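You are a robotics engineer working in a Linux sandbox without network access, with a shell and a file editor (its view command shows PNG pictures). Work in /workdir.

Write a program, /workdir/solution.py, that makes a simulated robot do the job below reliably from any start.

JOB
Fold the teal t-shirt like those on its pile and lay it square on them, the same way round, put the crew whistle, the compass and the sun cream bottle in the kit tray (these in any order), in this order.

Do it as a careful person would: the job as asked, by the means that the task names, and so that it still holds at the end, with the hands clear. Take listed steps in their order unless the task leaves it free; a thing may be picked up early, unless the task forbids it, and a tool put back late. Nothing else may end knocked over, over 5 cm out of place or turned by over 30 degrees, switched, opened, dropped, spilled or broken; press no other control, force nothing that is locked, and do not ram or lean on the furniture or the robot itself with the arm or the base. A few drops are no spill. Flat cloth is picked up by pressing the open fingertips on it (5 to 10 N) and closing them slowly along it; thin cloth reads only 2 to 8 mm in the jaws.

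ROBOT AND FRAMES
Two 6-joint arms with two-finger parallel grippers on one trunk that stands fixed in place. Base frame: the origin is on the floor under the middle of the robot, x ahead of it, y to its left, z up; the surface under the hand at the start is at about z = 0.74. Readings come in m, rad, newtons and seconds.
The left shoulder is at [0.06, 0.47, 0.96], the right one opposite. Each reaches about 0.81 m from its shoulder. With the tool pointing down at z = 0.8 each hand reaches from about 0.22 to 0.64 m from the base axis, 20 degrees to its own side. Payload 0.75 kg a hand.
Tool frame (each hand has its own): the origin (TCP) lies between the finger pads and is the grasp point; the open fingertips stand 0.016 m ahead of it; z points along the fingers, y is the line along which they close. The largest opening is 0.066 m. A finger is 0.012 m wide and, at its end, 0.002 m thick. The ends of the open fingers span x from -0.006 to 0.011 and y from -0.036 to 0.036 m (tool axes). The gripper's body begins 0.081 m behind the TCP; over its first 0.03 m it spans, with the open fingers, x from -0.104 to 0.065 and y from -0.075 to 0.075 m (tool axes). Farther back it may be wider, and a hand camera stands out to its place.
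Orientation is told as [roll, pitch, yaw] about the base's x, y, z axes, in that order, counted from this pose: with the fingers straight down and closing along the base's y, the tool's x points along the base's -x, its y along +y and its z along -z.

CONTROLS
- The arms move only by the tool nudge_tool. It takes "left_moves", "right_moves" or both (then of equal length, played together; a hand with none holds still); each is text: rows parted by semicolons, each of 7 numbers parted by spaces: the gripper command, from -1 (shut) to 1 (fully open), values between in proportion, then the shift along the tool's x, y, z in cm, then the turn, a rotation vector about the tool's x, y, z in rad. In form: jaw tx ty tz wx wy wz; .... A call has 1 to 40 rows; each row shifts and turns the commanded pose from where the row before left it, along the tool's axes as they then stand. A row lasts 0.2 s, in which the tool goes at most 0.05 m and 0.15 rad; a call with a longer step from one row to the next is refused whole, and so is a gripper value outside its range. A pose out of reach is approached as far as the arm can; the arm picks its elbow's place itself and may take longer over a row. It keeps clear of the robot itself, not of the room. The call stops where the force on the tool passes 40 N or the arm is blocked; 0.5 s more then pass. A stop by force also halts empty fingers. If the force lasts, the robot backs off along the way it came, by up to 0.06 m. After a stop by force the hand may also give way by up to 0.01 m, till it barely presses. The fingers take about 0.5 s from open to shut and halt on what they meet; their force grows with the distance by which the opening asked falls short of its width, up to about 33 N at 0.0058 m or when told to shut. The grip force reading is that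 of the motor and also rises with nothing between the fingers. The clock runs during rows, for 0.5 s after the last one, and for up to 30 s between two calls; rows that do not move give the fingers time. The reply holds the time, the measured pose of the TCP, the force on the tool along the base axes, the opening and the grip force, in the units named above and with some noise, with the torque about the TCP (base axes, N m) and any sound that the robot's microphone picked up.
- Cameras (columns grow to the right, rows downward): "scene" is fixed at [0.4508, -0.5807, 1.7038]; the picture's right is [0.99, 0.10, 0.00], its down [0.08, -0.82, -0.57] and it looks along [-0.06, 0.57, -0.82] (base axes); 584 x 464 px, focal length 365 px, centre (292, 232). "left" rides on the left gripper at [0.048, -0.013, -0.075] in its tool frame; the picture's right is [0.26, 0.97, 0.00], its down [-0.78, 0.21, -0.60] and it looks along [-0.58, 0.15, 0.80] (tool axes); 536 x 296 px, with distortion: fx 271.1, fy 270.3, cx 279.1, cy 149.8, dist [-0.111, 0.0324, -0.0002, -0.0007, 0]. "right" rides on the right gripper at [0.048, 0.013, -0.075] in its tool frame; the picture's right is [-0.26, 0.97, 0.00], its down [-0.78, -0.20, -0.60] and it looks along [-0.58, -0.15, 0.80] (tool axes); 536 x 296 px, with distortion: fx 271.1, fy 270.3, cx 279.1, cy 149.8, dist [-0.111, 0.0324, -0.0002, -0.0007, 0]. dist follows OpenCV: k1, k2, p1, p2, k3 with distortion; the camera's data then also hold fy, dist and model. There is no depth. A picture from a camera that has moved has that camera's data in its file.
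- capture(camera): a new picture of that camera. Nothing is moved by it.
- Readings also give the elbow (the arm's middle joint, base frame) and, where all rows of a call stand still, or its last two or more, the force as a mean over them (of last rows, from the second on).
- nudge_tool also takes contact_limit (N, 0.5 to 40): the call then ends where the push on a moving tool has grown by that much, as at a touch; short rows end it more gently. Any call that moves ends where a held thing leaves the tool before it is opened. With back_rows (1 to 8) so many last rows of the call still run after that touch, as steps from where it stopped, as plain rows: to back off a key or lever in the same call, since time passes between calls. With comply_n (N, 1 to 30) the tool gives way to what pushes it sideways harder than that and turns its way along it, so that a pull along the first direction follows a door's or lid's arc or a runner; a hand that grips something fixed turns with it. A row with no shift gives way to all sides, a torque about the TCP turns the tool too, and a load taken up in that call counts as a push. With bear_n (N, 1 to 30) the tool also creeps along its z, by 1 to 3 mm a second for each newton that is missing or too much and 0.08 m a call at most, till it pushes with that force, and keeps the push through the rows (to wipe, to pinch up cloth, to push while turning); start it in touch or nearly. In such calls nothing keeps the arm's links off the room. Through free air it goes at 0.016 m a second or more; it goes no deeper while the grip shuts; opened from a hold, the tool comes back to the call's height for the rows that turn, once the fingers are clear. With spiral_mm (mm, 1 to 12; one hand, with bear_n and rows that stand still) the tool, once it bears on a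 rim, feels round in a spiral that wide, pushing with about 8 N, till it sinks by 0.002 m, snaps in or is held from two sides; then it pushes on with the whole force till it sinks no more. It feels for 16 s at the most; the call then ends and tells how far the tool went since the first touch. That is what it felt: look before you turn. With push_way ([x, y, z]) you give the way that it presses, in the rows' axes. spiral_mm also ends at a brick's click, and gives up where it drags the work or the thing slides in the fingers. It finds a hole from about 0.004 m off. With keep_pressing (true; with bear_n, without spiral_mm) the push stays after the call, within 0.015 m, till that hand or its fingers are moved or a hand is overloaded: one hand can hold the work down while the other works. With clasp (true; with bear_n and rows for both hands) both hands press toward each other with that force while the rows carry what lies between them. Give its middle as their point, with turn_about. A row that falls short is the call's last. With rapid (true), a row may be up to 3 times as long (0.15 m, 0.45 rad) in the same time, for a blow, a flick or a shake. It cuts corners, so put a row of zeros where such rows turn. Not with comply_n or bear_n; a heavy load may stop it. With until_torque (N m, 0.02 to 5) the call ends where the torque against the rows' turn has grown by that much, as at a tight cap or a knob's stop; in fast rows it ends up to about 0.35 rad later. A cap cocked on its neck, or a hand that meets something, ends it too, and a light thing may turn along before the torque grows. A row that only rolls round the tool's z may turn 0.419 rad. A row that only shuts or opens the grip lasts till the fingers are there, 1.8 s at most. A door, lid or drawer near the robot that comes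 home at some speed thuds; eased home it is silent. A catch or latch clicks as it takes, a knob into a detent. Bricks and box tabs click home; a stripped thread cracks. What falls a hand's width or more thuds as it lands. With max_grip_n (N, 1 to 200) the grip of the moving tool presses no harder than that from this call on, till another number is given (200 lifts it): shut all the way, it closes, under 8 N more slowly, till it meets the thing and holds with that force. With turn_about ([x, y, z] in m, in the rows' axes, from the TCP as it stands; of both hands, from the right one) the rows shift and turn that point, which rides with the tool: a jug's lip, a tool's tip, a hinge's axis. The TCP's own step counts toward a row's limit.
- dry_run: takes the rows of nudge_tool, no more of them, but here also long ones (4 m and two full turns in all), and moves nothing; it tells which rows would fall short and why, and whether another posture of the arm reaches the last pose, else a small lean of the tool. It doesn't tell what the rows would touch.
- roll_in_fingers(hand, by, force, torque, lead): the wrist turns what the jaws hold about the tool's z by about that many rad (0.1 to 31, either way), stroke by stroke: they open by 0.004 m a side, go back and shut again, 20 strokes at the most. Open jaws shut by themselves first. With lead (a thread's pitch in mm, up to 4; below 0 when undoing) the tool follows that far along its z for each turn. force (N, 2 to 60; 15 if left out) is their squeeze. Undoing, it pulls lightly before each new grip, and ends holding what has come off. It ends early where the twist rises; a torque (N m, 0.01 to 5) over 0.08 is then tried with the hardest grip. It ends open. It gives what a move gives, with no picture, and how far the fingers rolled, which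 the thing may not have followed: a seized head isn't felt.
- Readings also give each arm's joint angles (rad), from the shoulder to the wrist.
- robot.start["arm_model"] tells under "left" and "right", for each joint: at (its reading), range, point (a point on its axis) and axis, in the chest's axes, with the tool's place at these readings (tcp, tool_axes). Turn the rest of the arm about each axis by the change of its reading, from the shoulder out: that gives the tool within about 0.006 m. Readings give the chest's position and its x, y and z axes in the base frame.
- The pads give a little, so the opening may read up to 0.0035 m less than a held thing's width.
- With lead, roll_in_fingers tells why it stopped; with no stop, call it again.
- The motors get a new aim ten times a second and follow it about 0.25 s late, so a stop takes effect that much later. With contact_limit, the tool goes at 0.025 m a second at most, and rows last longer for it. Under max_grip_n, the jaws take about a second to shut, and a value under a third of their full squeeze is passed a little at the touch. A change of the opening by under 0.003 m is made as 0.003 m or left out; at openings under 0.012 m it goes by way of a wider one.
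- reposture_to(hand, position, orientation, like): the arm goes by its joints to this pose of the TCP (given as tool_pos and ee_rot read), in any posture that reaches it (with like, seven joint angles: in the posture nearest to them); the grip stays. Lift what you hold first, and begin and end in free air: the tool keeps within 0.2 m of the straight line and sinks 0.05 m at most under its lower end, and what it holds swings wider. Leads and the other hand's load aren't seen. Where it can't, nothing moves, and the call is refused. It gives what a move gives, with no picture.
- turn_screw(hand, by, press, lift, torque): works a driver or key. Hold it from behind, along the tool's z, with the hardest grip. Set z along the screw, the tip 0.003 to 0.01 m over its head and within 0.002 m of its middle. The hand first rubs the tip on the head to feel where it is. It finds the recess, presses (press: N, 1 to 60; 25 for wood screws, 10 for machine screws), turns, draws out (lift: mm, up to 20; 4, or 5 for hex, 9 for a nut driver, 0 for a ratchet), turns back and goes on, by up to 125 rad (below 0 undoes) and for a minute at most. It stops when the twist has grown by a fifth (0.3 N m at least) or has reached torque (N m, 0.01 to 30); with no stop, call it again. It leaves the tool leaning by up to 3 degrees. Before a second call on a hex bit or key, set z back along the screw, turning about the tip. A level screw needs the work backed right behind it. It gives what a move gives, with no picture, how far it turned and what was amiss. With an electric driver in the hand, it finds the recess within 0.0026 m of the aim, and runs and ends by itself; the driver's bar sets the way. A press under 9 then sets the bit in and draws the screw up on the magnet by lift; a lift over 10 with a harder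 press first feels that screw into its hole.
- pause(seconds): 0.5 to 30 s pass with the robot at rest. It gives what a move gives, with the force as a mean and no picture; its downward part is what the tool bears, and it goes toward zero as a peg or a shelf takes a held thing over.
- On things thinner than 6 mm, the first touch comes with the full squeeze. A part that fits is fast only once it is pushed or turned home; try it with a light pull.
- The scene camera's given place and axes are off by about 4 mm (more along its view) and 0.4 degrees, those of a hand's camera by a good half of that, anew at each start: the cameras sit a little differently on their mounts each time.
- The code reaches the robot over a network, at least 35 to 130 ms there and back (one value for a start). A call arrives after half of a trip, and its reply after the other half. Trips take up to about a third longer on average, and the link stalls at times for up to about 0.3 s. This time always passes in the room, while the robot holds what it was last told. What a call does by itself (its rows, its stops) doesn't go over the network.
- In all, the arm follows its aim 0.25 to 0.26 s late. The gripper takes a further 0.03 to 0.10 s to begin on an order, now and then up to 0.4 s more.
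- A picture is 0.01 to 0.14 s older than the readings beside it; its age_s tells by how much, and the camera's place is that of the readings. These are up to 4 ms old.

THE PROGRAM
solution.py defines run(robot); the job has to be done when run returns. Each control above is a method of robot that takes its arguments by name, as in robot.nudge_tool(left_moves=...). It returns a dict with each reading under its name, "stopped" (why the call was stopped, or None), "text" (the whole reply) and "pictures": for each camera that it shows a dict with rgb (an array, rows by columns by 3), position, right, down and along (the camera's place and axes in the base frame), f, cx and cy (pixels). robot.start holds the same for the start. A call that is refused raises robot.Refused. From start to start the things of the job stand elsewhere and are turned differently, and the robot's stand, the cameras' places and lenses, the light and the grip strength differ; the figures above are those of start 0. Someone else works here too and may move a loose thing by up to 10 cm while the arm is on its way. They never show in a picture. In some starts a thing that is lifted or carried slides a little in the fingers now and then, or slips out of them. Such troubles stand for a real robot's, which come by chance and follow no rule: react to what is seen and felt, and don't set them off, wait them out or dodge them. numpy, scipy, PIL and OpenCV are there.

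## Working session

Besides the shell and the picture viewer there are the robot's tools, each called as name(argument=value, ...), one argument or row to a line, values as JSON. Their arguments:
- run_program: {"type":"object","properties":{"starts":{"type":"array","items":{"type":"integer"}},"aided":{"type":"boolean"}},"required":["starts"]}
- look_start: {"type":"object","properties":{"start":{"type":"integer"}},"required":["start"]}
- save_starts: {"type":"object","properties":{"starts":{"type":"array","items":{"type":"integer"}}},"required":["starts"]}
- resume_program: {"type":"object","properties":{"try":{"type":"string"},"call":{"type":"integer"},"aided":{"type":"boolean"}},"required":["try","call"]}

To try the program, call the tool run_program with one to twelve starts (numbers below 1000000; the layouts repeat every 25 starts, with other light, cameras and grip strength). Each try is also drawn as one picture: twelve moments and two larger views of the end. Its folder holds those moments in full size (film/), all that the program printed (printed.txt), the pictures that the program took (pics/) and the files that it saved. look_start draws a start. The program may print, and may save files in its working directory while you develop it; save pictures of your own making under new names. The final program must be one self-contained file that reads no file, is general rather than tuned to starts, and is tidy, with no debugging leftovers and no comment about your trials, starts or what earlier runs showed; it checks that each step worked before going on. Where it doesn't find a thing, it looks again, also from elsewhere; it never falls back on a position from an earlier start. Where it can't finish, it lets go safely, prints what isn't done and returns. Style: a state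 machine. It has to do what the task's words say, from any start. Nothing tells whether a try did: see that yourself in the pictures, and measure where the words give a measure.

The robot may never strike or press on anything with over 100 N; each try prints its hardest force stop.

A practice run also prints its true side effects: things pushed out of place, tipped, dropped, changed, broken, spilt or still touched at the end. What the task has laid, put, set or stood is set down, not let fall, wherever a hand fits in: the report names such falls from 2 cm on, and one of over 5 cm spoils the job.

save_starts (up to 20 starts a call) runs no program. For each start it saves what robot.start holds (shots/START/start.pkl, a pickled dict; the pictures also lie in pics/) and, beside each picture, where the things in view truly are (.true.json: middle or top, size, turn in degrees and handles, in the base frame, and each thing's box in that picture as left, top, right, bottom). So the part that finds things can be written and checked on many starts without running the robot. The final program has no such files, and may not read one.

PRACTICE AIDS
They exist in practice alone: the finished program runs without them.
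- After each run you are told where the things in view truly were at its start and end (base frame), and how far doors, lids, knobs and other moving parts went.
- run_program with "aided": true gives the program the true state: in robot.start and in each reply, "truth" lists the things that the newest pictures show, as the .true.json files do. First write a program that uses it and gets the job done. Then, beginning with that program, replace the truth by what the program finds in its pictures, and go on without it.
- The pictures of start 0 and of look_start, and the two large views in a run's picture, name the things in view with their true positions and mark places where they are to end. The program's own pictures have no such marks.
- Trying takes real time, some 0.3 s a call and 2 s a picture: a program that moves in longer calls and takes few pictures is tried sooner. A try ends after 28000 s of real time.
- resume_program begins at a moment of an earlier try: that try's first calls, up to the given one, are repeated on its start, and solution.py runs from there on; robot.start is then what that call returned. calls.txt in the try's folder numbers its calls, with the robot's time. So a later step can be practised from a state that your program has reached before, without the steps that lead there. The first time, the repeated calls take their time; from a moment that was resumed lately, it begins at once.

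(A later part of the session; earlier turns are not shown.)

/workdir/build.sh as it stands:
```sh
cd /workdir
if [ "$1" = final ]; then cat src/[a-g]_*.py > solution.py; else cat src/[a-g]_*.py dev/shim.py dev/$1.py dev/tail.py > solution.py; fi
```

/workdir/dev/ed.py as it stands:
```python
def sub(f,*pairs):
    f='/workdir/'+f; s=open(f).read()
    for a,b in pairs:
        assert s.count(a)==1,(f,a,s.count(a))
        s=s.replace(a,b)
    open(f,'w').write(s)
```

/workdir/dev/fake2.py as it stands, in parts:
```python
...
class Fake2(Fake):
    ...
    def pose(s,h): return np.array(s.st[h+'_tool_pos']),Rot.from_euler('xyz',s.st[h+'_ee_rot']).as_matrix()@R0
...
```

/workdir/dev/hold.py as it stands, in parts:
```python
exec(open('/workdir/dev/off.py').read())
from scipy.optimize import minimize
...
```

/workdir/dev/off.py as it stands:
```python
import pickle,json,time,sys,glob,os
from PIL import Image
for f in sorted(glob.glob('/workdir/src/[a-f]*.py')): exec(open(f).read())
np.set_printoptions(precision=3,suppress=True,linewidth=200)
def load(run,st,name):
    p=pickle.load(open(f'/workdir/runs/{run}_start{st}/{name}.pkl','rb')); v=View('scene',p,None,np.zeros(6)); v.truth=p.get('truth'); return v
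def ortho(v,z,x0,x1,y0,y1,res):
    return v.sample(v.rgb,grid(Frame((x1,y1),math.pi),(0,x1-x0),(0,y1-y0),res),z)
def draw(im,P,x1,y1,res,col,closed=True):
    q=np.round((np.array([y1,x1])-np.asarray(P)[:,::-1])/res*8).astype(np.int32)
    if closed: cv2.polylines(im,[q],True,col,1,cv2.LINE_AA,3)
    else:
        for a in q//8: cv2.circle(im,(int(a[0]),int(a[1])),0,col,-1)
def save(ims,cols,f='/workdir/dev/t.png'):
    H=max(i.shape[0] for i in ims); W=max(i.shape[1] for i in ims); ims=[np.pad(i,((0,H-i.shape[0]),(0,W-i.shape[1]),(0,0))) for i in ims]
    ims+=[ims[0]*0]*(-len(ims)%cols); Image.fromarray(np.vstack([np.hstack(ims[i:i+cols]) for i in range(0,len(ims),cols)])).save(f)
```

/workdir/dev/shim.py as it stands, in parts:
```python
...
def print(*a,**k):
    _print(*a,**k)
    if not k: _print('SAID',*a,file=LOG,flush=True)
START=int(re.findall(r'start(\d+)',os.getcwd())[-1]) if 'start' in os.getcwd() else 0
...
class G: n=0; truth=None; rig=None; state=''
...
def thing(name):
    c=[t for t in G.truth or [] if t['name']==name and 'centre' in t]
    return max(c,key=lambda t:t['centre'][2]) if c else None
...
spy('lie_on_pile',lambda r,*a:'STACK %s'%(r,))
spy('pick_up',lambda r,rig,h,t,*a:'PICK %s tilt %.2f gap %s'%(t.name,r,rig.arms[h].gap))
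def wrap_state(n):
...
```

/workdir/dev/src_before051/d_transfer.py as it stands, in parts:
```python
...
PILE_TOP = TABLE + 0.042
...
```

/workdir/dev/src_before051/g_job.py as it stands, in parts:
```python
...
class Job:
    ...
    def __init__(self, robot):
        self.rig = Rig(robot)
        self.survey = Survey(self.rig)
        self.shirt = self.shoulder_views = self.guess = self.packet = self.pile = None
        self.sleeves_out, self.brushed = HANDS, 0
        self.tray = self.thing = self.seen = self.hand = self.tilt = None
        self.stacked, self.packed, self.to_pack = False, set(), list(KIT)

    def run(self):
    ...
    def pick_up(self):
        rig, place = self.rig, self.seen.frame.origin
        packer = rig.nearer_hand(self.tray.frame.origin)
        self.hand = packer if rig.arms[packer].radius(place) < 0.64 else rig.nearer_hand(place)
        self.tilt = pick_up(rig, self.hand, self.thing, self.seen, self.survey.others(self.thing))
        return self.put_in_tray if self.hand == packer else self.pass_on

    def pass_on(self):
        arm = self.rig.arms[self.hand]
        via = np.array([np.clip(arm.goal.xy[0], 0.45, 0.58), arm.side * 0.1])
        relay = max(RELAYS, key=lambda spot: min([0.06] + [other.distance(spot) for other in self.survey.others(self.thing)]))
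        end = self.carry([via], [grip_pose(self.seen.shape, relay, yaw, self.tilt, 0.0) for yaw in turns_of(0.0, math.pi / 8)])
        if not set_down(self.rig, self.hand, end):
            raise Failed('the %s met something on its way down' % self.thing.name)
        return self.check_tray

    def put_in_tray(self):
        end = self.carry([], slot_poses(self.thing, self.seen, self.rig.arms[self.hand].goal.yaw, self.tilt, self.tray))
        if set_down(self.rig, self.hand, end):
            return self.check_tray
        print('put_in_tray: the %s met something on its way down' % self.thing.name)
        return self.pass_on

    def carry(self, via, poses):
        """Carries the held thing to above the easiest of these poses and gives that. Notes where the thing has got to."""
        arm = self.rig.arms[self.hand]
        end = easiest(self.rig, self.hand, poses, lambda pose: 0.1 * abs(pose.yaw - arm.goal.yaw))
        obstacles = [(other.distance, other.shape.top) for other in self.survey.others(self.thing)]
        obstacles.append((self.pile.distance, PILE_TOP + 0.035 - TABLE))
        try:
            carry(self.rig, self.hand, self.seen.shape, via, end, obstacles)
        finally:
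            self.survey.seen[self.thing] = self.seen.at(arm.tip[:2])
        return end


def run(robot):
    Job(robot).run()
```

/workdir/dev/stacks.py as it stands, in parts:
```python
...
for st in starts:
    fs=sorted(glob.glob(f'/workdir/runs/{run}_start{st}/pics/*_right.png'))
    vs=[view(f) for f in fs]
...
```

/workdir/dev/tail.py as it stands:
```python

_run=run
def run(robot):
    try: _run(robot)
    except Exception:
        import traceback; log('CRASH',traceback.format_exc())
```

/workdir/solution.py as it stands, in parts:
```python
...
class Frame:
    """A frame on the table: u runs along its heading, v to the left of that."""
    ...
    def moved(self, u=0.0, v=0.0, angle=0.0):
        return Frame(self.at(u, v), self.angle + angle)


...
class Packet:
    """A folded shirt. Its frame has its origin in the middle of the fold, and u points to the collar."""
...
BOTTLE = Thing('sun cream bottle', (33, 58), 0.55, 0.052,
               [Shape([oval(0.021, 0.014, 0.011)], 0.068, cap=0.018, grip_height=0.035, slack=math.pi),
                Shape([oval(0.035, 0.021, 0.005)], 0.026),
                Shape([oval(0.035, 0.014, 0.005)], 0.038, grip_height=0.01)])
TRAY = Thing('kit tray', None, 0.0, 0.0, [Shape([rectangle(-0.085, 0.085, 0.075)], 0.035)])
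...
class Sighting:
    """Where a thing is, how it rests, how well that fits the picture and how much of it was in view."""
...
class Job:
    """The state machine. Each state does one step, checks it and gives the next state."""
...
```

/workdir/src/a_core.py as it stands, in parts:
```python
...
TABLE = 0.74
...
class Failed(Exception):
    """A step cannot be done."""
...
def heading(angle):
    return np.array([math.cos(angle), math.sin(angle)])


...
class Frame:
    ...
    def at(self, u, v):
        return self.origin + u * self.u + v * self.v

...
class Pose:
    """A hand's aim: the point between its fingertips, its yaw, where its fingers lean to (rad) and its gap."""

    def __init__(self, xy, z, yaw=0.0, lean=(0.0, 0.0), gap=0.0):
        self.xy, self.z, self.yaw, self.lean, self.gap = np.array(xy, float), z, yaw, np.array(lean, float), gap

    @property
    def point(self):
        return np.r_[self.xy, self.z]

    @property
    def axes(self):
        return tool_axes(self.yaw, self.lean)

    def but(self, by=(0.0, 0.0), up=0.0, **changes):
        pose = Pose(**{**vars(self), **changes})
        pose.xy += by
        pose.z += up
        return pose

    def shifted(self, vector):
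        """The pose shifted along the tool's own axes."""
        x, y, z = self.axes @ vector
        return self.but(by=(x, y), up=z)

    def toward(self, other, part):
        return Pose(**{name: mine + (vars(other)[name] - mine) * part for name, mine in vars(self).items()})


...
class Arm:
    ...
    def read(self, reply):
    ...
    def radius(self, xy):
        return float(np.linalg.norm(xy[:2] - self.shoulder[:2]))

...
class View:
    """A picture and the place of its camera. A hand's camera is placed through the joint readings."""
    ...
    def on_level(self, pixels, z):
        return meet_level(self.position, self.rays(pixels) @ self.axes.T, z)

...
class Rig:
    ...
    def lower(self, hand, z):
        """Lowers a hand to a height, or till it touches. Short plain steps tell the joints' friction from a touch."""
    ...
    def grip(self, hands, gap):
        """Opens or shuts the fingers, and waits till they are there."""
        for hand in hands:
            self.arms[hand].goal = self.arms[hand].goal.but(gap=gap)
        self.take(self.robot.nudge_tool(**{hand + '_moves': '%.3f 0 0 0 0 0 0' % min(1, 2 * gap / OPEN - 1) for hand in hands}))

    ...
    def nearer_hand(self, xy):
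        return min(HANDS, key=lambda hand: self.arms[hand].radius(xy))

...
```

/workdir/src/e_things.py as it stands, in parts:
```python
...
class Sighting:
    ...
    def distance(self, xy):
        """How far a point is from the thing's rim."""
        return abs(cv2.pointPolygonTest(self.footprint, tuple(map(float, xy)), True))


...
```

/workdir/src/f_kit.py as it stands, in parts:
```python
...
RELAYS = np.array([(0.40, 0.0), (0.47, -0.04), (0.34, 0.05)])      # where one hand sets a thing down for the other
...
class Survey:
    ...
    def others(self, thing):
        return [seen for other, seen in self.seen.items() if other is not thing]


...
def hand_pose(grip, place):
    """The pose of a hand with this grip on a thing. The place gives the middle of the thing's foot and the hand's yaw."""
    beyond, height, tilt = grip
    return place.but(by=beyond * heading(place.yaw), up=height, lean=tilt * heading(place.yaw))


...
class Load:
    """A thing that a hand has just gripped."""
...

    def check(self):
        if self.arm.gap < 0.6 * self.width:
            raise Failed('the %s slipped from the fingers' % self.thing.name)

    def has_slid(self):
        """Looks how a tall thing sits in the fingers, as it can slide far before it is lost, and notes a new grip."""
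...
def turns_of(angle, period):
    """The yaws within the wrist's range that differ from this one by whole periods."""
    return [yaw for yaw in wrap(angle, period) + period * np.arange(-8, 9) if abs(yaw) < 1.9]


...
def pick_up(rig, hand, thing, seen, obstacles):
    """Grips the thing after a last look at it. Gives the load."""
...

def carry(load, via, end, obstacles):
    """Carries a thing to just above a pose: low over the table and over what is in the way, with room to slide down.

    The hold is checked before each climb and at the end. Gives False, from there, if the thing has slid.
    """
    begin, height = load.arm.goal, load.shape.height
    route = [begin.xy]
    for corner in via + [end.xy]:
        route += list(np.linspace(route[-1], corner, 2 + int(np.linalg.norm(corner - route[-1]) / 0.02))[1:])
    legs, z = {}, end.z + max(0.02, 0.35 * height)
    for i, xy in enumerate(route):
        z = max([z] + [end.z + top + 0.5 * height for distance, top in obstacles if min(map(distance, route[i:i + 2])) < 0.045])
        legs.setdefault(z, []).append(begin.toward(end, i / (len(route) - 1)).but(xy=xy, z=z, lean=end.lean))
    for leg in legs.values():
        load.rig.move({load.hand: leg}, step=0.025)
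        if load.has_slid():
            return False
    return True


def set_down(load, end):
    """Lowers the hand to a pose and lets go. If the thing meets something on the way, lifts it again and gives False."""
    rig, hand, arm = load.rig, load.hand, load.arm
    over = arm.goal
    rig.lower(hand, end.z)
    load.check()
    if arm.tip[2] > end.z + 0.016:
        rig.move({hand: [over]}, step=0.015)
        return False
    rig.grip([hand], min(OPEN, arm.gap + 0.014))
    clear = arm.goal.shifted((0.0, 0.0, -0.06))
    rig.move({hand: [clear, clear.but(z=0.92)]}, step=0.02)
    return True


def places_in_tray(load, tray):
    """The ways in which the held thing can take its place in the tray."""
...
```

```bash
cd /workdir; python3 - <<'EOF'
exec(open('dev/ed.py').read())
sub('src/f_kit.py',('''def carry(load, via, end, obstacles):
    """Carries a thing to just above a pose: low''','''def carry(load, via, end, obstacles):
    """Carries a thing to just above a place: low'''),
('''    begin, height = load.arm.goal, load.shape.height
''','''    begin, height = load.place, load.shape.height
'''),
('''.append(begin.toward(end, i / (len(route) - 1)).but(xy=xy, z=z, lean=end.lean))''','''.append(hand_pose(load.grip, begin.toward(end, i / (len(route) - 1)).but(xy=xy, z=z)))'''),
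('''def set_down(load, end):
    """Lowers the hand to a pose and lets go. If the thing meets something on the way, lifts it again and gives False."""
    rig, hand, arm = load.rig, load.hand, load.arm
    over = arm.goal
    rig.lower(hand, end.z)
    load.check()
    if arm.tip[2] > end.z + 0.016:
''','''def set_down(load, place):
    """Lowers a thing to the place below it and lets go. If it meets something on the way, lifts it again and gives False."""
    rig, hand, arm = load.rig, load.hand, load.arm
    over, end = arm.goal, hand_pose(load.grip, place)
    rig.lower(hand, end.z)
    load.check()
    if arm.tip[2] > end.z + 0.016:
'''),
('''    def check(self):
''','''    @property
    def place(self):
        (beyond, height, _), yaw = self.grip, self.arm.goal.yaw
        return Pose(self.arm.tip[:2] - beyond * heading(yaw), self.arm.tip[2] - height, yaw)

    def easiest(self, places):
        by_pose = {hand_pose(self.grip, place): place for place in places}
        return by_pose[easiest(self.rig, self.hand, by_pose, lambda pose: 0.1 * abs(pose.yaw - self.arm.goal.yaw))]

    def check(self):
'''))
s=open('src/g_job.py').read(); i=s.index("        self.hand = packer if"); j=s.index("def run(robot):")
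s=s[:i]+'''        hand = packer if rig.arms[packer].radius(place) < 0.64 else rig.nearer_hand(place)
        self.load = pick_up(rig, hand, self.thing, self.seen, self.survey.others(self.thing))
        return self.put_in_tray if hand == packer else self.pass_on

    def pass_on(self):
        arm = self.load.arm
        via = np.array([np.clip(arm.goal.xy[0], 0.45, 0.58), arm.side * 0.1])
        relay = max(RELAYS, key=lambda spot: min([0.06] + [other.distance(spot) for other in self.survey.others(self.thing)]))
        if not self.deliver([via], [Pose(relay, TABLE, yaw) for yaw in turns_of(0.0, math.pi / 8)]):
            raise Failed('the %s met something on its way down' % self.thing.name)
        return self.check_tray

    def put_in_tray(self):
        if self.deliver([], places_in_tray(self.load, self.tray)):
            return self.check_tray
        print('put_in_tray: the %s met something on its way down' % self.thing.name)
        return self.pass_on

    def deliver(self, via, places):
        """Sets the load down at the easiest of these places, planning anew when it slides. False if the place is blocked."""
        load = self.load
        obstacles = [(other.distance, other.shape.top) for other in self.survey.others(self.thing)]
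        obstacles.append((self.pile.distance, PILE_TOP + 0.035 - TABLE))
        for corners in (via, [], [], []):
            place = load.easiest(places)
            try:
                arrived = carry(load, corners, place, obstacles)
            finally:
                self.survey.seen[self.thing] = self.seen.at(load.place.xy)
            if arrived and set_down(load, place):
                return True
            if arrived and not load.has_slid():
                return False
            print('the %s slid in the fingers' % self.thing.name)
        raise Failed('the %s keeps sliding' % self.thing.name)


'''+s[j:]
open('src/g_job.py','w').write(s)
sub('src/g_job.py',("self.tray = self.thing = self.seen = self.hand = self.tilt = None","self.tray = self.thing = self.seen = self.load = None"))
sub('dev/shim.py',("'PICK %s tilt %.2f gap %s'%(t.name,r,rig.arms[h].gap))","'PICK %s tilt %.2f gap %s'%(t.name,r.grip[2],rig.arms[h].gap))\nspy('fit_grip',lambda r,v,t,b,c,g:'GRIP %s was %s is %s fit %.2f truth %s'%(v.name,g*(1000,1000,57.3),np.round(r[0]*(1000,1000,57.3)),r[1],[(q['centre'],q['tilt'],q['foot_top_z']) for q in G.truth or [] if 'cream' in q['name']]))"))
EOF
sed -n '/^def grip_on/,/^def plan_grip/p' src/f_kit.py; cat dev/fake2.py | head -80
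```

```text
def grip_on(shape, tilt):
    """A grip: how far beyond a thing's middle and how high on it the fingertips are, and their tilt in the pads' plane."""
    return np.array([tilt * min(FINGERTIP, (shape.height - shape.grip_height) / 2), shape.grip_height + 0.011 * abs(tilt), tilt])


def hand_pose(grip, place):
    """The pose of a hand with this grip on a thing. The place gives the middle of the thing's foot and the hand's yaw."""
    beyond, height, tilt = grip
    return place.but(by=beyond * heading(place.yaw), up=height, lean=tilt * heading(place.yaw))


def fit_grip(view, thing, body, cap, guess):
    """The grip that best explains a held thing's silhouette in its hand's picture, and how well it does."""
    hue, saturation, value = colours(view)
    arm, mask = view.arm, thing.has_colour(hue, saturation) & (value > 30)

    def drawn(grip):
        image, pose = np.zeros(mask.shape, np.uint8), hand_pose(grip, Pose((0.0, 0.0), 0.0))
        for points, shows in ((body, 1), (cap, 0)):
            paint(image, view.project(arm.tip + (points - pose.point) @ pose.axes @ arm.axes.T), shows)
        return image

    def misfit(grip):
        return (0.5 - mask[drawn(grip) > 0]).sum()

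    steps = np.vstack([np.zeros(3), np.diag([0.008, 0.015, 0.25])])
    best = min((minimize(misfit, begin, method='Nelder-Mead', options={'initial_simplex': begin + steps, 'maxfev': 200})
                for begin in guess + np.array([(0.0, 0.0, 0.0), (0.0, 0.02, 0.3), (0.0, 0.02, -0.3)])), key=lambda fit: fit.fun).x
    image = drawn(best)
    return best, (mask & (image > 0)).sum() / max(1, (image | mask & cv2.dilate(image, square(41))).sum())


class Load:
    """A thing that a hand has just gripped."""

    def __init__(self, rig, hand, thing, seen):
        self.rig, self.hand, self.arm, self.thing, self.shape = rig, hand, rig.arms[hand], thing, seen.shape
        self.angle, self.width = seen.frame.angle - self.arm.goal.yaw, self.arm.gap
        self.grip = grip_on(self.shape, math.atan2(-self.arm.axes[2, 0], -self.arm.axes[2, 2]))

    @property
    def place(self):
        (beyond, height, _), yaw = self.grip, self.arm.goal.yaw
        return Pose(self.arm.tip[:2] - beyond * heading(yaw), self.arm.tip[2] - height, yaw)

    def easiest(self, places):
        by_pose = {hand_pose(self.grip, place): place for place in places}
        return by_pose[easiest(self.rig, self.hand, by_pose, lambda pose: 0.1 * abs(pose.yaw - self.arm.goal.yaw))]

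    def check(self):
        if self.arm.gap < 0.6 * self.width:
            raise Failed('the %s slipped from the fingers' % self.thing.name)

    def has_slid(self):
        """Looks how a tall thing sits in the fingers, as it can slide far before it is lost, and notes a new grip."""
        shape = self.shape
        self.check()
        if shape.height < 0.05:
            return False
        angle = min((0.0, math.pi / 2), key=lambda angle: abs(shape.width(angle) - self.arm.gap))
        body = prism(Frame((0.0, 0.0), angle).world(shape.outlines[0]), 0.0, shape.height)
        grip, fit = fit_grip(self.rig.look(self.hand), self.thing, body, prism(CAP, shape.height, shape.top), self.grip)
        if fit < 0.7 or (np.abs(grip - self.grip) < (0.015, 0.009, 0.2)).all():
            return False
        self.grip = grip
        return True


def turns_of(angle, period):
    """The yaws within the wrist's range that differ from this one by whole periods."""
    return [yaw for yaw in wrap(angle, period) + period * np.arange(-8, 9) if abs(yaw) < 1.9]


def easiest(rig, hand, poses, cost):
    """The cheapest of the poses that clears the robot; a lean that the arm has to add counts as a cost."""
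    arm = rig.arms[hand]

    def whole_cost(pose):
        return cost(pose) + 3 * np.linalg.norm(arm.leaning(pose).lean - pose.lean) + 0.1 * abs(pose.yaw)

    def clear(pose):
        return pose.xy[0] > 0.33 or rig.clears_body(hand, pose.but(by=(-0.006, 0.0), up=-0.004))

    poses = sorted(poses, key=whole_cost)
    return next(filter(clear, poses[:30]), poses[0])


def plan_grip(rig, hand, seen, obstacles):
"""fake2.py start [slip] [move]: stand-in with painted pictures"""
import sys; sys.path.insert(0,'/workdir/dev')
from fake import *
import cv2, math
class Fake2(Fake):
    def setup(s,m,n,opts):
        s.m=m; s.opts=opts; T={}
        for cam in ('left','right','scene'):
            for t in json.load(open(f'/workdir/shots/{n}/pics/000_{cam}.true.json'))['things']:
                if 'centre' in t and (t['name'] not in T or t['centre'][2]>=T[t['name']]['centre'][2]): T[t['name']]=t
        F=lambda k,d=0: m.Frame(T[k]['centre'][:2],math.radians(T[k]['yaw']+d))
        s.items={m.TRAY:F('kit tray',90),m.WHISTLE:F('crew whistle'),m.COMPASS:F('compass'),m.BOTTLE:F('sun cream bottle')}
        s.pile=F('folded teal t-shirt',90) if 'folded teal t-shirt' in T else m.Frame((0.35,-0.4),0.0)
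        s.shirt=m.Frame(np.mean(T['teal t-shirt']['own_corners'][:2],0)[:2],0); s.cloth=s.shirt.world(m.OUTLINE); s.cz=0.743; s.held={}; s.mount={}
        for h in m.HANDS:
            p=s.start['pictures'][h]; P,R=s.pose(h); s.mount[h]=(R.T@(np.array(p['position'])-P),[R.T@np.array(p[k]) for k in ('right','down','along')])
    def pose(s,h): return np.array(s.st[h+'_tool_pos']),Rot.from_euler('xyz',s.st[h+'_ee_rot']).as_matrix()@R0
    def nudge_tool(s,**kw):
        m=s.m; out=Fake.nudge_tool(s,**kw)
        for h in m.HANDS:
            if h+'_moves' not in kw: continue
            P,R=s.pose(h); yaw=-math.atan2(R[0,1],R[1,1]); shut=s.st[h+'_finger_gap']<0.005
            if h in s.held:
                t,l,a=s.held[h]; f=m.Frame(P[:2],yaw); s.items[t]=m.Frame(f.at(*l),yaw+a)
                if not shut: del s.held[h]; print('  set',t.name,np.round(s.items[m.TRAY].local(s.items[t].origin),3),'z',round(P[2]-0.756,3))
                elif 'slip' in s.opts and P[2]>0.79: s.opts.remove('slip'); del s.held[h]; s.st[h+'_finger_gap']=0.0; s.items[t]=s.items[t].moved(0.1,0.05); out=dict(s.st,stopped='slipped')
            elif shut and m.G.state=='pick_up':
                s.st[h+'_finger_gap']=0.0
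                for t in m.KIT:
                    if np.linalg.norm(s.items[t].origin-P[:2])<0.015: s.held[h]=(t,m.Frame(P[:2],yaw).local(s.items[t].origin),s.items[t].angle-yaw)
            if h in s.held: s.st[h+'_finger_gap']=s.held[h][0].shapes[0].width()
            out[h+'_finger_gap']=s.st[h+'_finger_gap']
        st=m.G.state; y=s.shirt.origin[1]; R=m.rectangle(0,0.22,0.094)
        if st=='pick_up' and 'move' in s.opts: s.opts.remove('move'); s.items[m.COMPASS]=s.items[m.COMPASS].moved(0.06,0.05)
        if st=='fold_hem': s.cloth=m.Frame((0.187,y),0).world(m.OUTLINE)
        if st=='check_sleeves': s.cloth=m.Frame((0.187,y),0).world(np.vstack([[(0,0.09)],m.SHOULDERS,[(0,-0.09)]]))
        if st=='fold_in_half': s.cloth=m.Frame((0.49,y),3.1).world(R); s.cz=0.752
        if st=='swing': s.cloth=m.Frame((0.25,y),s.pile.angle).world(R)
        if st=='stack': s.cloth=s.pile.moved(-0.11).world(R); s.cz=0.79
        return out
    def capture(s,camera):
        m=s.m; s.calls+=1; p=dict(s.start['pictures'][camera])
        if camera!='scene':
            P,R=s.pose(camera); p['position']=P+R@s.mount[camera][0]
            for k,a in zip(('right','down','along'),s.mount[camera][1]): p[k]=R@a
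        v=m.View('scene',p,None,np.zeros(6)); H,W=v.rgb.shape[:2]; im=np.full((H,W,3),(200,180,145),np.uint8)
        rays=v.rays(np.dstack(np.meshgrid(np.arange(W),np.arange(H))))@v.axes.T
        for poly,z in ((s.pile.world(m.rectangle(-0.1145,0.105,0.0945)),0.775),(s.cloth,s.cz)):
            top=np.zeros((1200,1600),np.uint8); cv2.fillPoly(top,[np.round((poly+(0,0.8))[:,::-1]*1000).astype(np.int32)],1)
            q=((m.meet_level(v.position,rays,z)+(0,0.8))*1000).reshape(H,W,2).astype(np.float32); im[cv2.remap(top,q[...,1],q[...,0],0)>0]=(35,110,120)
        for t,c in ((m.TRAY,(190,186,180)),(m.WHISTLE,(60,150,60)),(m.COMPASS,(170,50,40)),(m.BOTTLE,(200,150,30))):
            if (np.r_[s.items[t].origin,0.75]-v.position)@v.axes[:,2]>0.1: im[t.shapes[0].silhouette(v,s.items[t],np.zeros(2),(W,H))]=c
        p['rgb']=cv2.GaussianBlur(im,(0,0),0.7); return dict(text='',pictures={camera:p})
n=int(sys.argv[1]); d=f'/tmp/fake_start{n}'; os.system(f'rm -rf {d}'); os.makedirs(d); os.chdir(d)
sp=importlib.util.spec_from_file_location('sol','/workdir/solution.py'); m=importlib.util.module_from_spec(sp); sp.loader.exec_module(m)
f=Fake2(n); f.setup(m,n,sys.argv[2:]); m.run(f); print('time',round(f.st['time']),'calls',f.calls); os.system('grep -A25 CRASH log.txt | tail -8')
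```

```bash
cd /workdir; cat > dev/slid.py <<'EOF'
def run(robot):
    job=Job(robot); rig=job.rig
    hand={819:'left',800:'right'}[START]; arm=rig.arms[hand]; arm.goal.gap=0.0
    job.thing=BOTTLE; job.stacked=True
    job.pile=Packet(Frame((0.395,-0.345),{819:-0.28,800:0.24}[START]).moved(-0.114))
    job.tray=Sighting(Frame((0.339,0.381),math.radians(-20)),TRAY.shapes[0],1,1) if START==819 else Sighting(Frame((0.375,0.358),math.radians(-5)),TRAY.shapes[0],1,1)
    job.survey.seen[TRAY]=job.tray
    job.seen=Sighting(Frame(arm.tip[:2],arm.goal.yaw),BOTTLE.shapes[0],1,1)
    job.load=Load(rig,hand,BOTTLE,job.seen)
    def begin():
        if START==800: job.load.has_slid()
        return job.put_in_tray if START==819 else job.pass_on
    job.find_shirt=begin
    job.run()
EOF
bash build.sh slid; python3 -m py_compile solution.py && echo ok
```

```text
ok
```

resume_program(
  try="050_start819",
  call=139,
  aided=true,
)

```text
start 819: the program ran to its end; ended at 272 s after 19 calls; force stops 0; side effects: none; picture: runs/053_start819/film.png
truly, at the start (base frame, m): teal t-shirt middle [0.461, 0.05, 0.742], its own corners (two of the hem, then the upper outer ends) [[0.229, -0.117, 0.742], [0.23, 0.216, 0.742], [0.576, 0.302, 0.743], [0.576, -0.203, 0.743]], the middle of its top edge [0.664, 0.05, 0.742], 100% lying open; crew whistle middle [0.378, 0.521, 0.75], turned -171.0 degrees; kit tray top [0.339, 0.381, 0.744], turned -110.0 degrees; compass middle [0.302, 0.588, 0.749], turned -1.0 degrees; sun cream bottle middle [0.699, -0.309, 0.783], turned -34.0 degrees; kit tray middle [0.339, 0.381, 0.757], turned -110.0 degrees; folded teal t-shirt middle [0.402, -0.342, 0.771], turned -106.0 degrees; folded teal t-shirt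 middle [0.401, -0.339, 0.75], turned -109.0 degrees
truly, at the end (base frame, m): teal t-shirt middle [0.39, -0.348, 0.794], its own corners (two of the hem, then the upper outer ends) [[0.48, -0.343, 0.792], [0.462, -0.389, 0.796], [0.418, -0.36, 0.792], [0.416, -0.388, 0.797]], the middle of its top edge [0.498, -0.382, 0.783], 28% lying open; crew whistle middle [0.345, 0.342, 0.754], turned 159.0 degrees; kit tray top [0.339, 0.381, 0.744], turned -110.0 degrees; compass middle [0.367, 0.407, 0.753], turned 69.0 degrees; sun cream bottle middle [0.297, 0.383, 0.787], turned 71.0 degrees; kit tray middle [0.339, 0.381, 0.757], turned -110.0 degrees; folded teal t-shirt middle [0.402, -0.344, 0.771], turned -106.0 degrees; folded teal t-shirt middle [0.401, -0.339, 0.75], turned -109.0 degrees
the sun cream bottle slid in the fingers
The job is done.
```

resume_program(
  try="049_start800",
  call=123,
  aided=true,
)

```text
start 800: the program ran to its end; ended at 273 s after 32 calls; force stops 0; side effects: none; picture: runs/054_start800/film.png
truly, at the start (base frame, m): teal t-shirt middle [0.461, 0.05, 0.742], its own corners (two of the hem, then the upper outer ends) [[0.229, -0.117, 0.742], [0.23, 0.216, 0.742], [0.576, 0.302, 0.743], [0.576, -0.203, 0.743]], the middle of its top edge [0.664, 0.05, 0.742], 100% lying open; crew whistle middle [0.371, 0.589, 0.75], turned -113.0 degrees; kit tray top [0.376, 0.354, 0.744], turned -97.0 degrees; compass middle [0.272, 0.612, 0.749], turned 41.0 degrees; sun cream bottle middle [0.575, -0.424, 0.783], turned 8.0 degrees; kit tray middle [0.376, 0.354, 0.757], turned -97.0 degrees; folded teal t-shirt middle [0.389, -0.347, 0.771], turned -77.0 degrees; folded teal t-shirt middle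 [0.387, -0.338, 0.75], turned -79.0 degrees
truly, at the end (base frame, m): teal t-shirt middle [0.382, -0.355, 0.795], its own corners (two of the hem, then the upper outer ends) [[0.455, -0.306, 0.792], [0.456, -0.35, 0.792], [0.422, -0.329, 0.786], [0.413, -0.358, 0.8]], the middle of its top edge [0.492, -0.327, 0.783], 27% lying open; crew whistle middle [0.392, 0.32, 0.754], turned 172.0 degrees; kit tray top [0.375, 0.358, 0.744], turned -95.0 degrees; compass middle [0.396, 0.386, 0.753], turned 125.0 degrees; sun cream bottle middle [0.356, 0.348, 0.787], turned -3.0 degrees; folded teal t-shirt middle [0.389, -0.349, 0.771], turned -76.0 degrees; kit tray middle [0.375, 0.358, 0.757], turned -95.0 degrees; folded teal t-shirt middle [0.388, -0.338, 0.75], turned -79.0 degrees
The job is done.
```

```bash
cd /workdir; for r in 053_start819 054_start800; do echo == $r; cut -c1-230 runs/$r/log.txt; done
```

```text
== 053_start819
STATE put_in_tray c0
carry      c2 t=250/10 l [0.302 0.396 0.849] e=[0. 1. 1.] yaw=-0.3 tilt=1 F=[-3.  2. -2.] gap=0.0274
   pic put_in_tray_l0 c3
   fit_grip GRIP put_in_tray_l0 was [-0.277 35.19  -0.991] is [-21.  61.  24.] fit 0.89 truth [([0.308, 0.393, 0.835], 17, [0.787, 0.882])]
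SAID the sun cream bottle slid in the fingers
carry      c5 t=251/13 l [0.301 0.397 0.831] e=[-1.  1.  2.] yaw=-0.3 tilt=24 F=[ 4. -3. -3.] gap=0.0274
   pic put_in_tray_l1 c6
   fit_grip GRIP put_in_tray_l1 was [-20.912  60.968  24.003] is [-18.  59.  22.] fit 0.92 truth [([0.312, 0.392, 0.821], 8, [0.776, 0.867])]
carry      c7 t=255/22 l [0.295 0.373 0.872] e=[ 1. -2. -2.] yaw=1.2 tilt=24 F=[-3.  3. -0.] gap=0.0272
   pic put_in_tray_l2 c8
   fit_grip GRIP put_in_tray_l2 was [-20.912  60.968  24.003] is [-24.  62.  31.] fit 0.83 truth [([0.298, 0.378, 0.858], 2, [0.814, 0.902])]
lower      c9 t=256/25 l [0.292 0.377 0.868] e=[-3.  2. -1.] yaw=1.2 tilt=24 F=[ 1. -0.  2.] gap=0.0272
lower      c10 t=259/31 l [0.292 0.377 0.805] e=[1. 0. 0.] yaw=1.2 tilt=24 F=[ 0. -0.  2.] gap=0.0272
set_down   c12 t=262/35 l [0.285 0.352 0.922] e=[ 2. -2.  2.] yaw=1.2 tilt=24 F=[ 0.  0. -4.] gap=0.0413
STATE check_tray c12
look_down  c13 t=265/38 l [0.34  0.39  1.058] e=[-0.  2. -2.] yaw=1.6 tilt=24 F=[-3.  0. -3.] gap=0.0659
   pic check_tray_l0 c14
   find_thing check_tray_l0 kit tra (0.338,0.380,2.79) shape0 fit=0.98 view=1.00
   find_thing check_tray_l0 compass (0.367,0.406,0.00) shape0 fit=0.95 view=1.00
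   find_thing check_tray_l0 whistle (0.358,0.334,2.71) shape0 fit=0.82 view=1.00
   find_thing check_tray_l0 sun cre (0.295,0.383,1.31) shape0 fit=0.84 view=1.00
STATE find_thing c14
let_go_saf c16 t=266/41 l [0.341 0.39  1.059] e=[0. 0. 1.] yaw=1.6 tilt=24 F=[-4. -1. -3.] gap=0.0659
let_go_saf c18 t=268/43 r [ 0.299 -0.504  0.979] e=[-0.  0.  0.] yaw=0.0 tilt=2 F=[ 2. -0. -0.] gap=0.047
park       c19 t=272/48 l [0.3  0.5  0.98] e=[ 0. -0.  0.] yaw=0.0 tilt=0 F=[ 1. -1.  3.] gap=0.035
SAID The job is done.
== 054_start800
   pic _r0 c1
   fit_grip GRIP _r0 was [-0.234 35.161 -0.837] is [-9. 39. 31.] fit 0.91 truth [([0.408, -0.006, 0.788], 33, [0.74, 0.835])]
STATE pass_on c1
carry      c2 t=227/22 r [0.393 0.004 0.819] e=[ 2.  4. 16.] yaw=0.0 tilt=31 F=[-4. -8.  1.] gap=0.0272
   pic pass_on_r0 c3
   fit_grip GRIP pass_on_r0 was [-9.241 39.295 30.76 ] is [-13.  40.  37.] fit 0.89 truth [([0.398, 0.008, 0.821], 3, [0.777, 0.865])]
lower      c4 t=228/25 r [0.39  0.001 0.816] e=[-0.  1.  0.] yaw=0.0 tilt=31 F=[-4. -8.  0.] gap=0.0272
lower      c5 t=230/29 r [ 0.391 -0.002  0.783] e=[ 0. -3.  3.] yaw=0.0 tilt=31 F=[-3. -2.  7.] gap=0.0272
set_down   c7 t=234/36 r [0.359 0.003 0.915] e=[-1.  2. -5.] yaw=0.0 tilt=30 F=[ 0. -0. -3.] gap=0.0412
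STATE check_tray c7
park       c8 t=238/41 r [ 0.305 -0.501  0.983] e=[ 5. -1.  3.] yaw=0.0 tilt=1 F=[-4.  0. -2.] gap=0.0353
look_down  c9 t=238/42 l [0.375 0.362 1.062] e=[-1. -2.  2.] yaw=1.6 tilt=25 F=[1. 0. 3.] gap=0.0641
   pic check_tray_l0 c10
   find_thing check_tray_l0 kit tra (0.388,0.340,3.05) shape0 fit=0.93 view=1.00
   find_thing check_tray_l0 compass (0.412,0.369,0.00) shape0 fit=0.91 view=1.00
   find_thing check_tray_l0 whistle (0.422,0.296,2.97) shape0 fit=0.80 view=1.00
STATE find_thing c10
look_down  c11 t=242/47 l [0.406 0.01  0.98 ] e=[ 3. -0. -0.] yaw=1.6 tilt=25 F=[-5.  7. -2.] gap=0.0641
   pic find_thing_l0 c12
   find_thing find_thing_l0 whistle (0.422,0.313,2.97) shape0 fit=0.80 view=0.30
   find_thing find_thing_l0 sun cre (0.395,-0.007,3.05) shape0 fit=0.97 view=1.00
STATE pick_up c12
pick_up    c13 t=246/53 l [ 0.381 -0.004  0.855] e=[-3.  2. -3.] yaw=-0.1 tilt=0 F=[ 3. -3.  2.] gap=0.0641
   pic pick_up_l0 c14
   find_thing pick_up_l0 sun cre (0.386,-0.006,3.05) shape0 fit=0.84 view=1.00
pick_up    c15 t=247/56 l [ 0.385 -0.006  0.817] e=[-1. -0. -1.] yaw=-0.1 tilt=0 F=[ 1. -4.  3.] gap=0.052
pick_up    c16 t=248/57 l [ 0.386 -0.006  0.776] e=[ 0. -1.  1.] yaw=-0.1 tilt=0 F=[ 2. -3.  1.] gap=0.052
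   pick_up PICK sun cream bottle tilt -0.00 gap 0.0272
STATE put_in_tray c17
carry      c18 t=252/65 l [0.366 0.188 0.803] e=[ 1. -0.  0.] yaw=-0.1 tilt=0 F=[ 5. -4. -2.] gap=0.0272
   pic put_in_tray_l0 c19
   fit_grip GRIP put_in_tray_l0 was [-0.008 35.005 -0.027] is [-6. 30.  3.] fit 0.87 truth [([0.375, 0.193, 0.812], 2, [0.768, 0.855])]
carry      c20 t=254/70 l [0.349 0.342 0.849] e=[ 0. -1.  1.] yaw=-0.1 tilt=0 F=[ 5. -3. -1.] gap=0.0272
   pic put_in_tray_l1 c21
   fit_grip GRIP put_in_tray_l1 was [-0.008 35.005 -0.027] is [-7. 30.  3.] fit 0.87 truth [([0.356, 0.346, 0.857], 2, [0.813, 0.901])]
lower      c22 t=255/73 l [0.348 0.344 0.848] e=[-0.  1.  2.] yaw=-0.1 tilt=0 F=[ 2. -1.  2.] gap=0.0272
      ! STOP stopped in row 14 (left hand): the force on the tool changed by as much as was asked; the commanded pose now lies on the row's line, as far along as t
lower      c23 t=259/80 l [0.35  0.345 0.779] e=[ 1.  1. -0.] yaw=-0.1 tilt=0 F=[-2.  1.  1.] gap=0.0272
set_down   c25 t=263/86 l [0.351 0.345 0.921] e=[1. 0. 1.] yaw=-0.1 tilt=0 F=[ 0.  1. -4.] gap=0.0412
STATE check_tray c25
look_down  c26 t=266/91 l [0.388 0.347 1.06 ] e=[-1.  1.  0.] yaw=1.6 tilt=24 F=[-0. -1. -4.] gap=0.0661
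   pic check_tray_l1 c27
   find_thing check_tray_l1 kit tra (0.387,0.341,3.05) shape0 fit=0.93 view=1.00
   find_thing check_tray_l1 compass (0.411,0.370,0.00) shape0 fit=0.92 view=1.00
   find_thing check_tray_l1 whistle (0.421,0.297,2.88) shape0 fit=0.81 view=1.00
   find_thing check_tray_l1 sun cre (0.366,0.334,3.05) shape0 fit=0.95 view=1.00
STATE find_thing c27
let_go_saf c29 t=268/94 l [0.389 0.347 1.062] e=[1. 0. 2.] yaw=1.6 tilt=24 F=[ 0. -1. -3.] gap=0.0661
let_go_saf c31 t=270/96 r [ 0.306 -0.504  0.985] e=[0. 0. 0.] yaw=-0.0 tilt=1 F=[-0. -1.  0.] gap=0.0472
park       c32 t=273/100 l [0.298 0.497 0.984] e=[-2. -3.  4.] yaw=0.0 tilt=1 F=[4. 0. 2.] gap=0.0349
SAID The job is done.
```

```bash
cd /workdir; python3 - <<'EOF'
exec(open('dev/ed.py').read())
sub('src/f_kit.py',("legs, z = {}, end.z + max(0.02, 0.35 * height)","legs, z = {}, max(begin.z, end.z + max(0.02, 0.35 * height))"))
EOF
cat > dev/stages.py <<'EOF'
import sys,glob,json,re
exec(open('/workdir/dev/off.py').read())
ims=[]
def view(f):
    p=json.load(open(f[:-4]+'.json')); p['rgb']=np.array(Image.open(f).convert('RGB'))
    return View('scene',p,None,np.zeros(6))
for a in sys.argv[1:]:
    run,st=a.split(':')
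    vs=[view(f) for f in sorted(glob.glob(f'/workdir/runs/{run}_start{st}/pics/*_right.png'))]
    pk=[v for v in vs if v.position[2]>1.14 and v.position[1]>-0.15]; pl=[v for v in vs if v.position[2]>1.165 and v.position[1]<-0.15]
    for v,z in ((pk[0],0.755),(pk[-1],0.755),(pl[-1],0.79)):
        c=v.on_level([(279,80)],z)[0]
        im=ortho(v,z,c[0]-0.17,c[0]+0.17,c[1]-0.17,c[1]+0.17,0.00085).copy(); cv2.putText(im,st,(4,16),0,0.6,(0,0,0),2); ims.append(im)
ims=[ims[3*i+j] for j in range(3) for i in range(len(ims)//3)]
save(ims,len(ims)//3)
EOF
python3 dev/stages.py 050:815 049:805 049:810 049:804
```

```text
(no output)
```

View /workdir/dev/t.png

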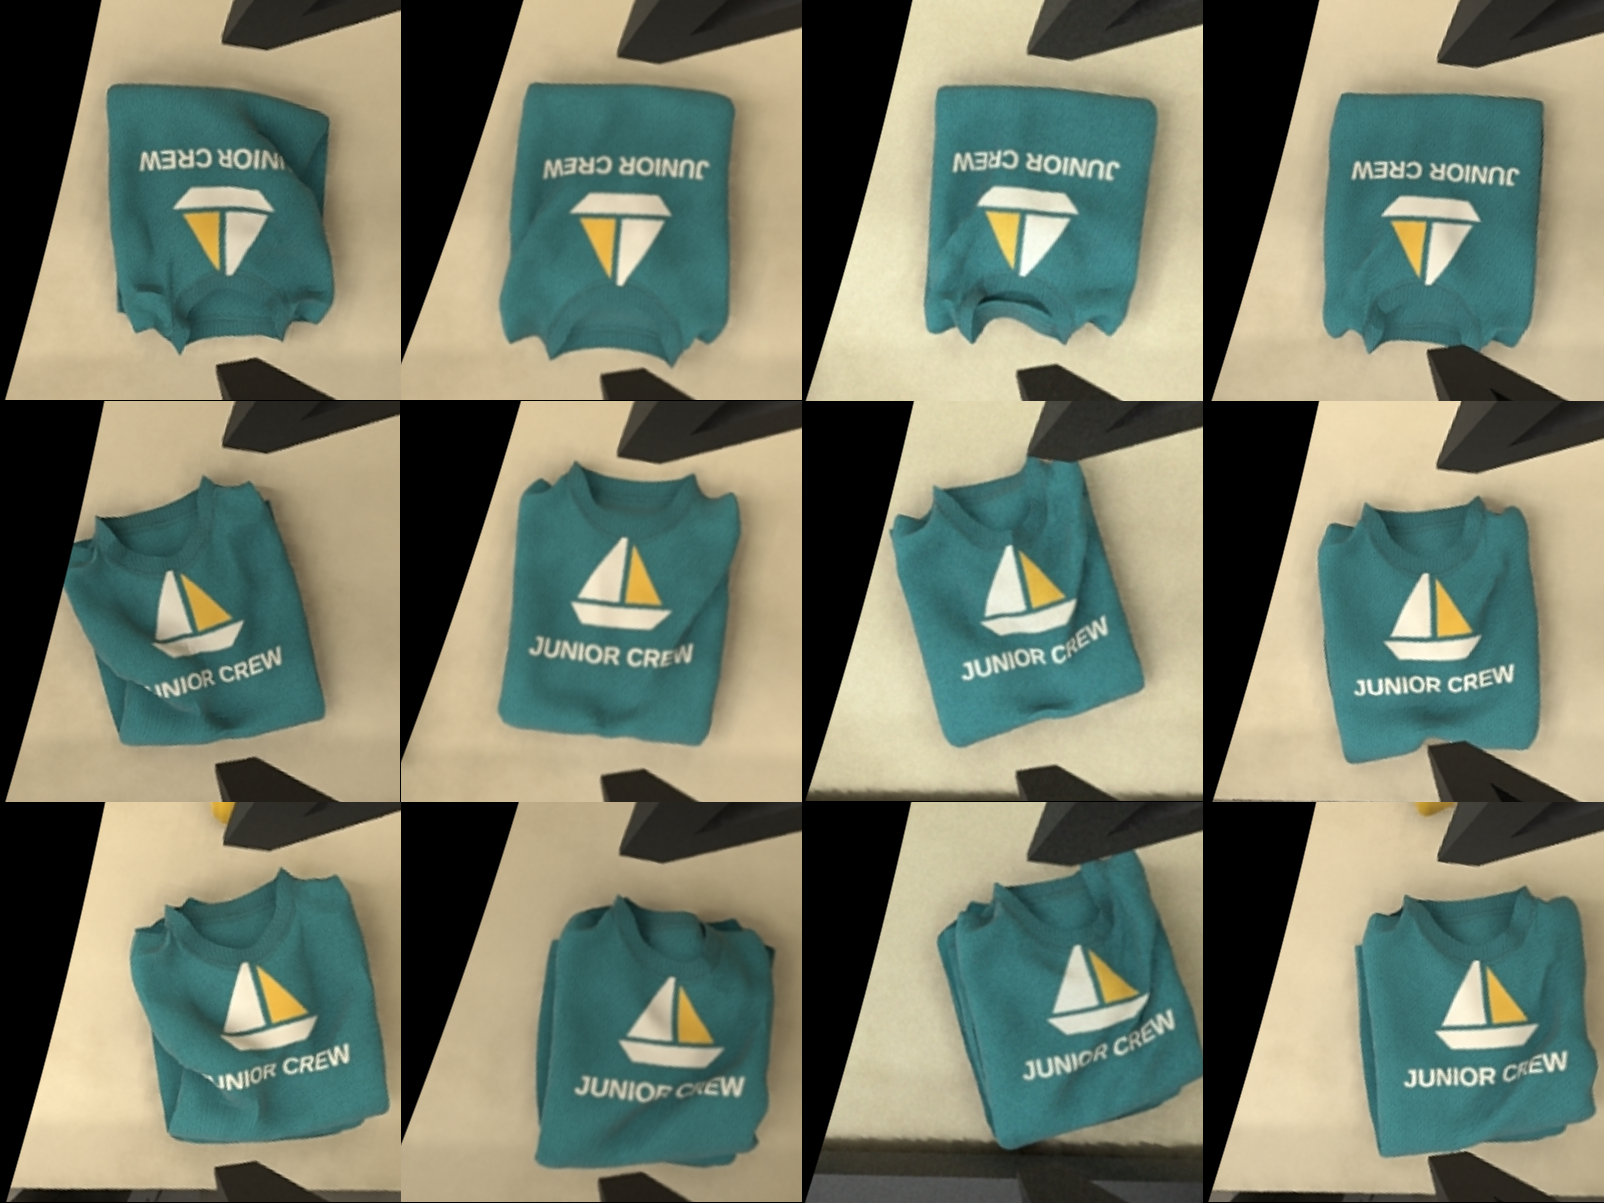

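```bash
cd /workdir; ls runs/050_start815/pics/*.png | sed -n 12,19p; ls runs/050_start815/film; python3 -c "
from PIL import Image
import glob
out=[]
for st in (815,813):
    fs=sorted(glob.glob(f'runs/050_start{st}/pics/*.png'))
    fs=[f for f in fs if 30<int(f.split('/')[-1][:3])<70]
    out+=[Image.open(f).convert('RGB') for f in fs[:4]]
W,H=536,296
m=Image.new('RGB',(W*3,H*4))
for i,im in enumerate(out): m.paste(im,((i//4)*W,(i%4)*H))
for i,f in enumerate(sorted(glob.glob('runs/050_start815/film/*.png'))[2:6]):
    im=Image.open(f).convert('RGB').crop((160,80,480,257)).resize((W,H),Image.LANCZOS); m.paste(im,(2*W,i*H))
m.save('dev/t.png')
"
```

```text
runs/050_start815/pics/016_right.png
runs/050_start815/pics/038_left.png
runs/050_start815/pics/039_right.png
runs/050_start815/pics/058_left.png
runs/050_start815/pics/060_right.png
runs/050_start815/pics/076_right.png
runs/050_start815/pics/079_right.png
runs/050_start815/pics/081_right.png
00_0s.png
01_17s.png
02_34s.png
03_52s.png
04_71s.png
05_90s.png
06_113s.png
07_144s.png
08_172s.png
09_207s.png
10_249s.png
11_289s.png
```

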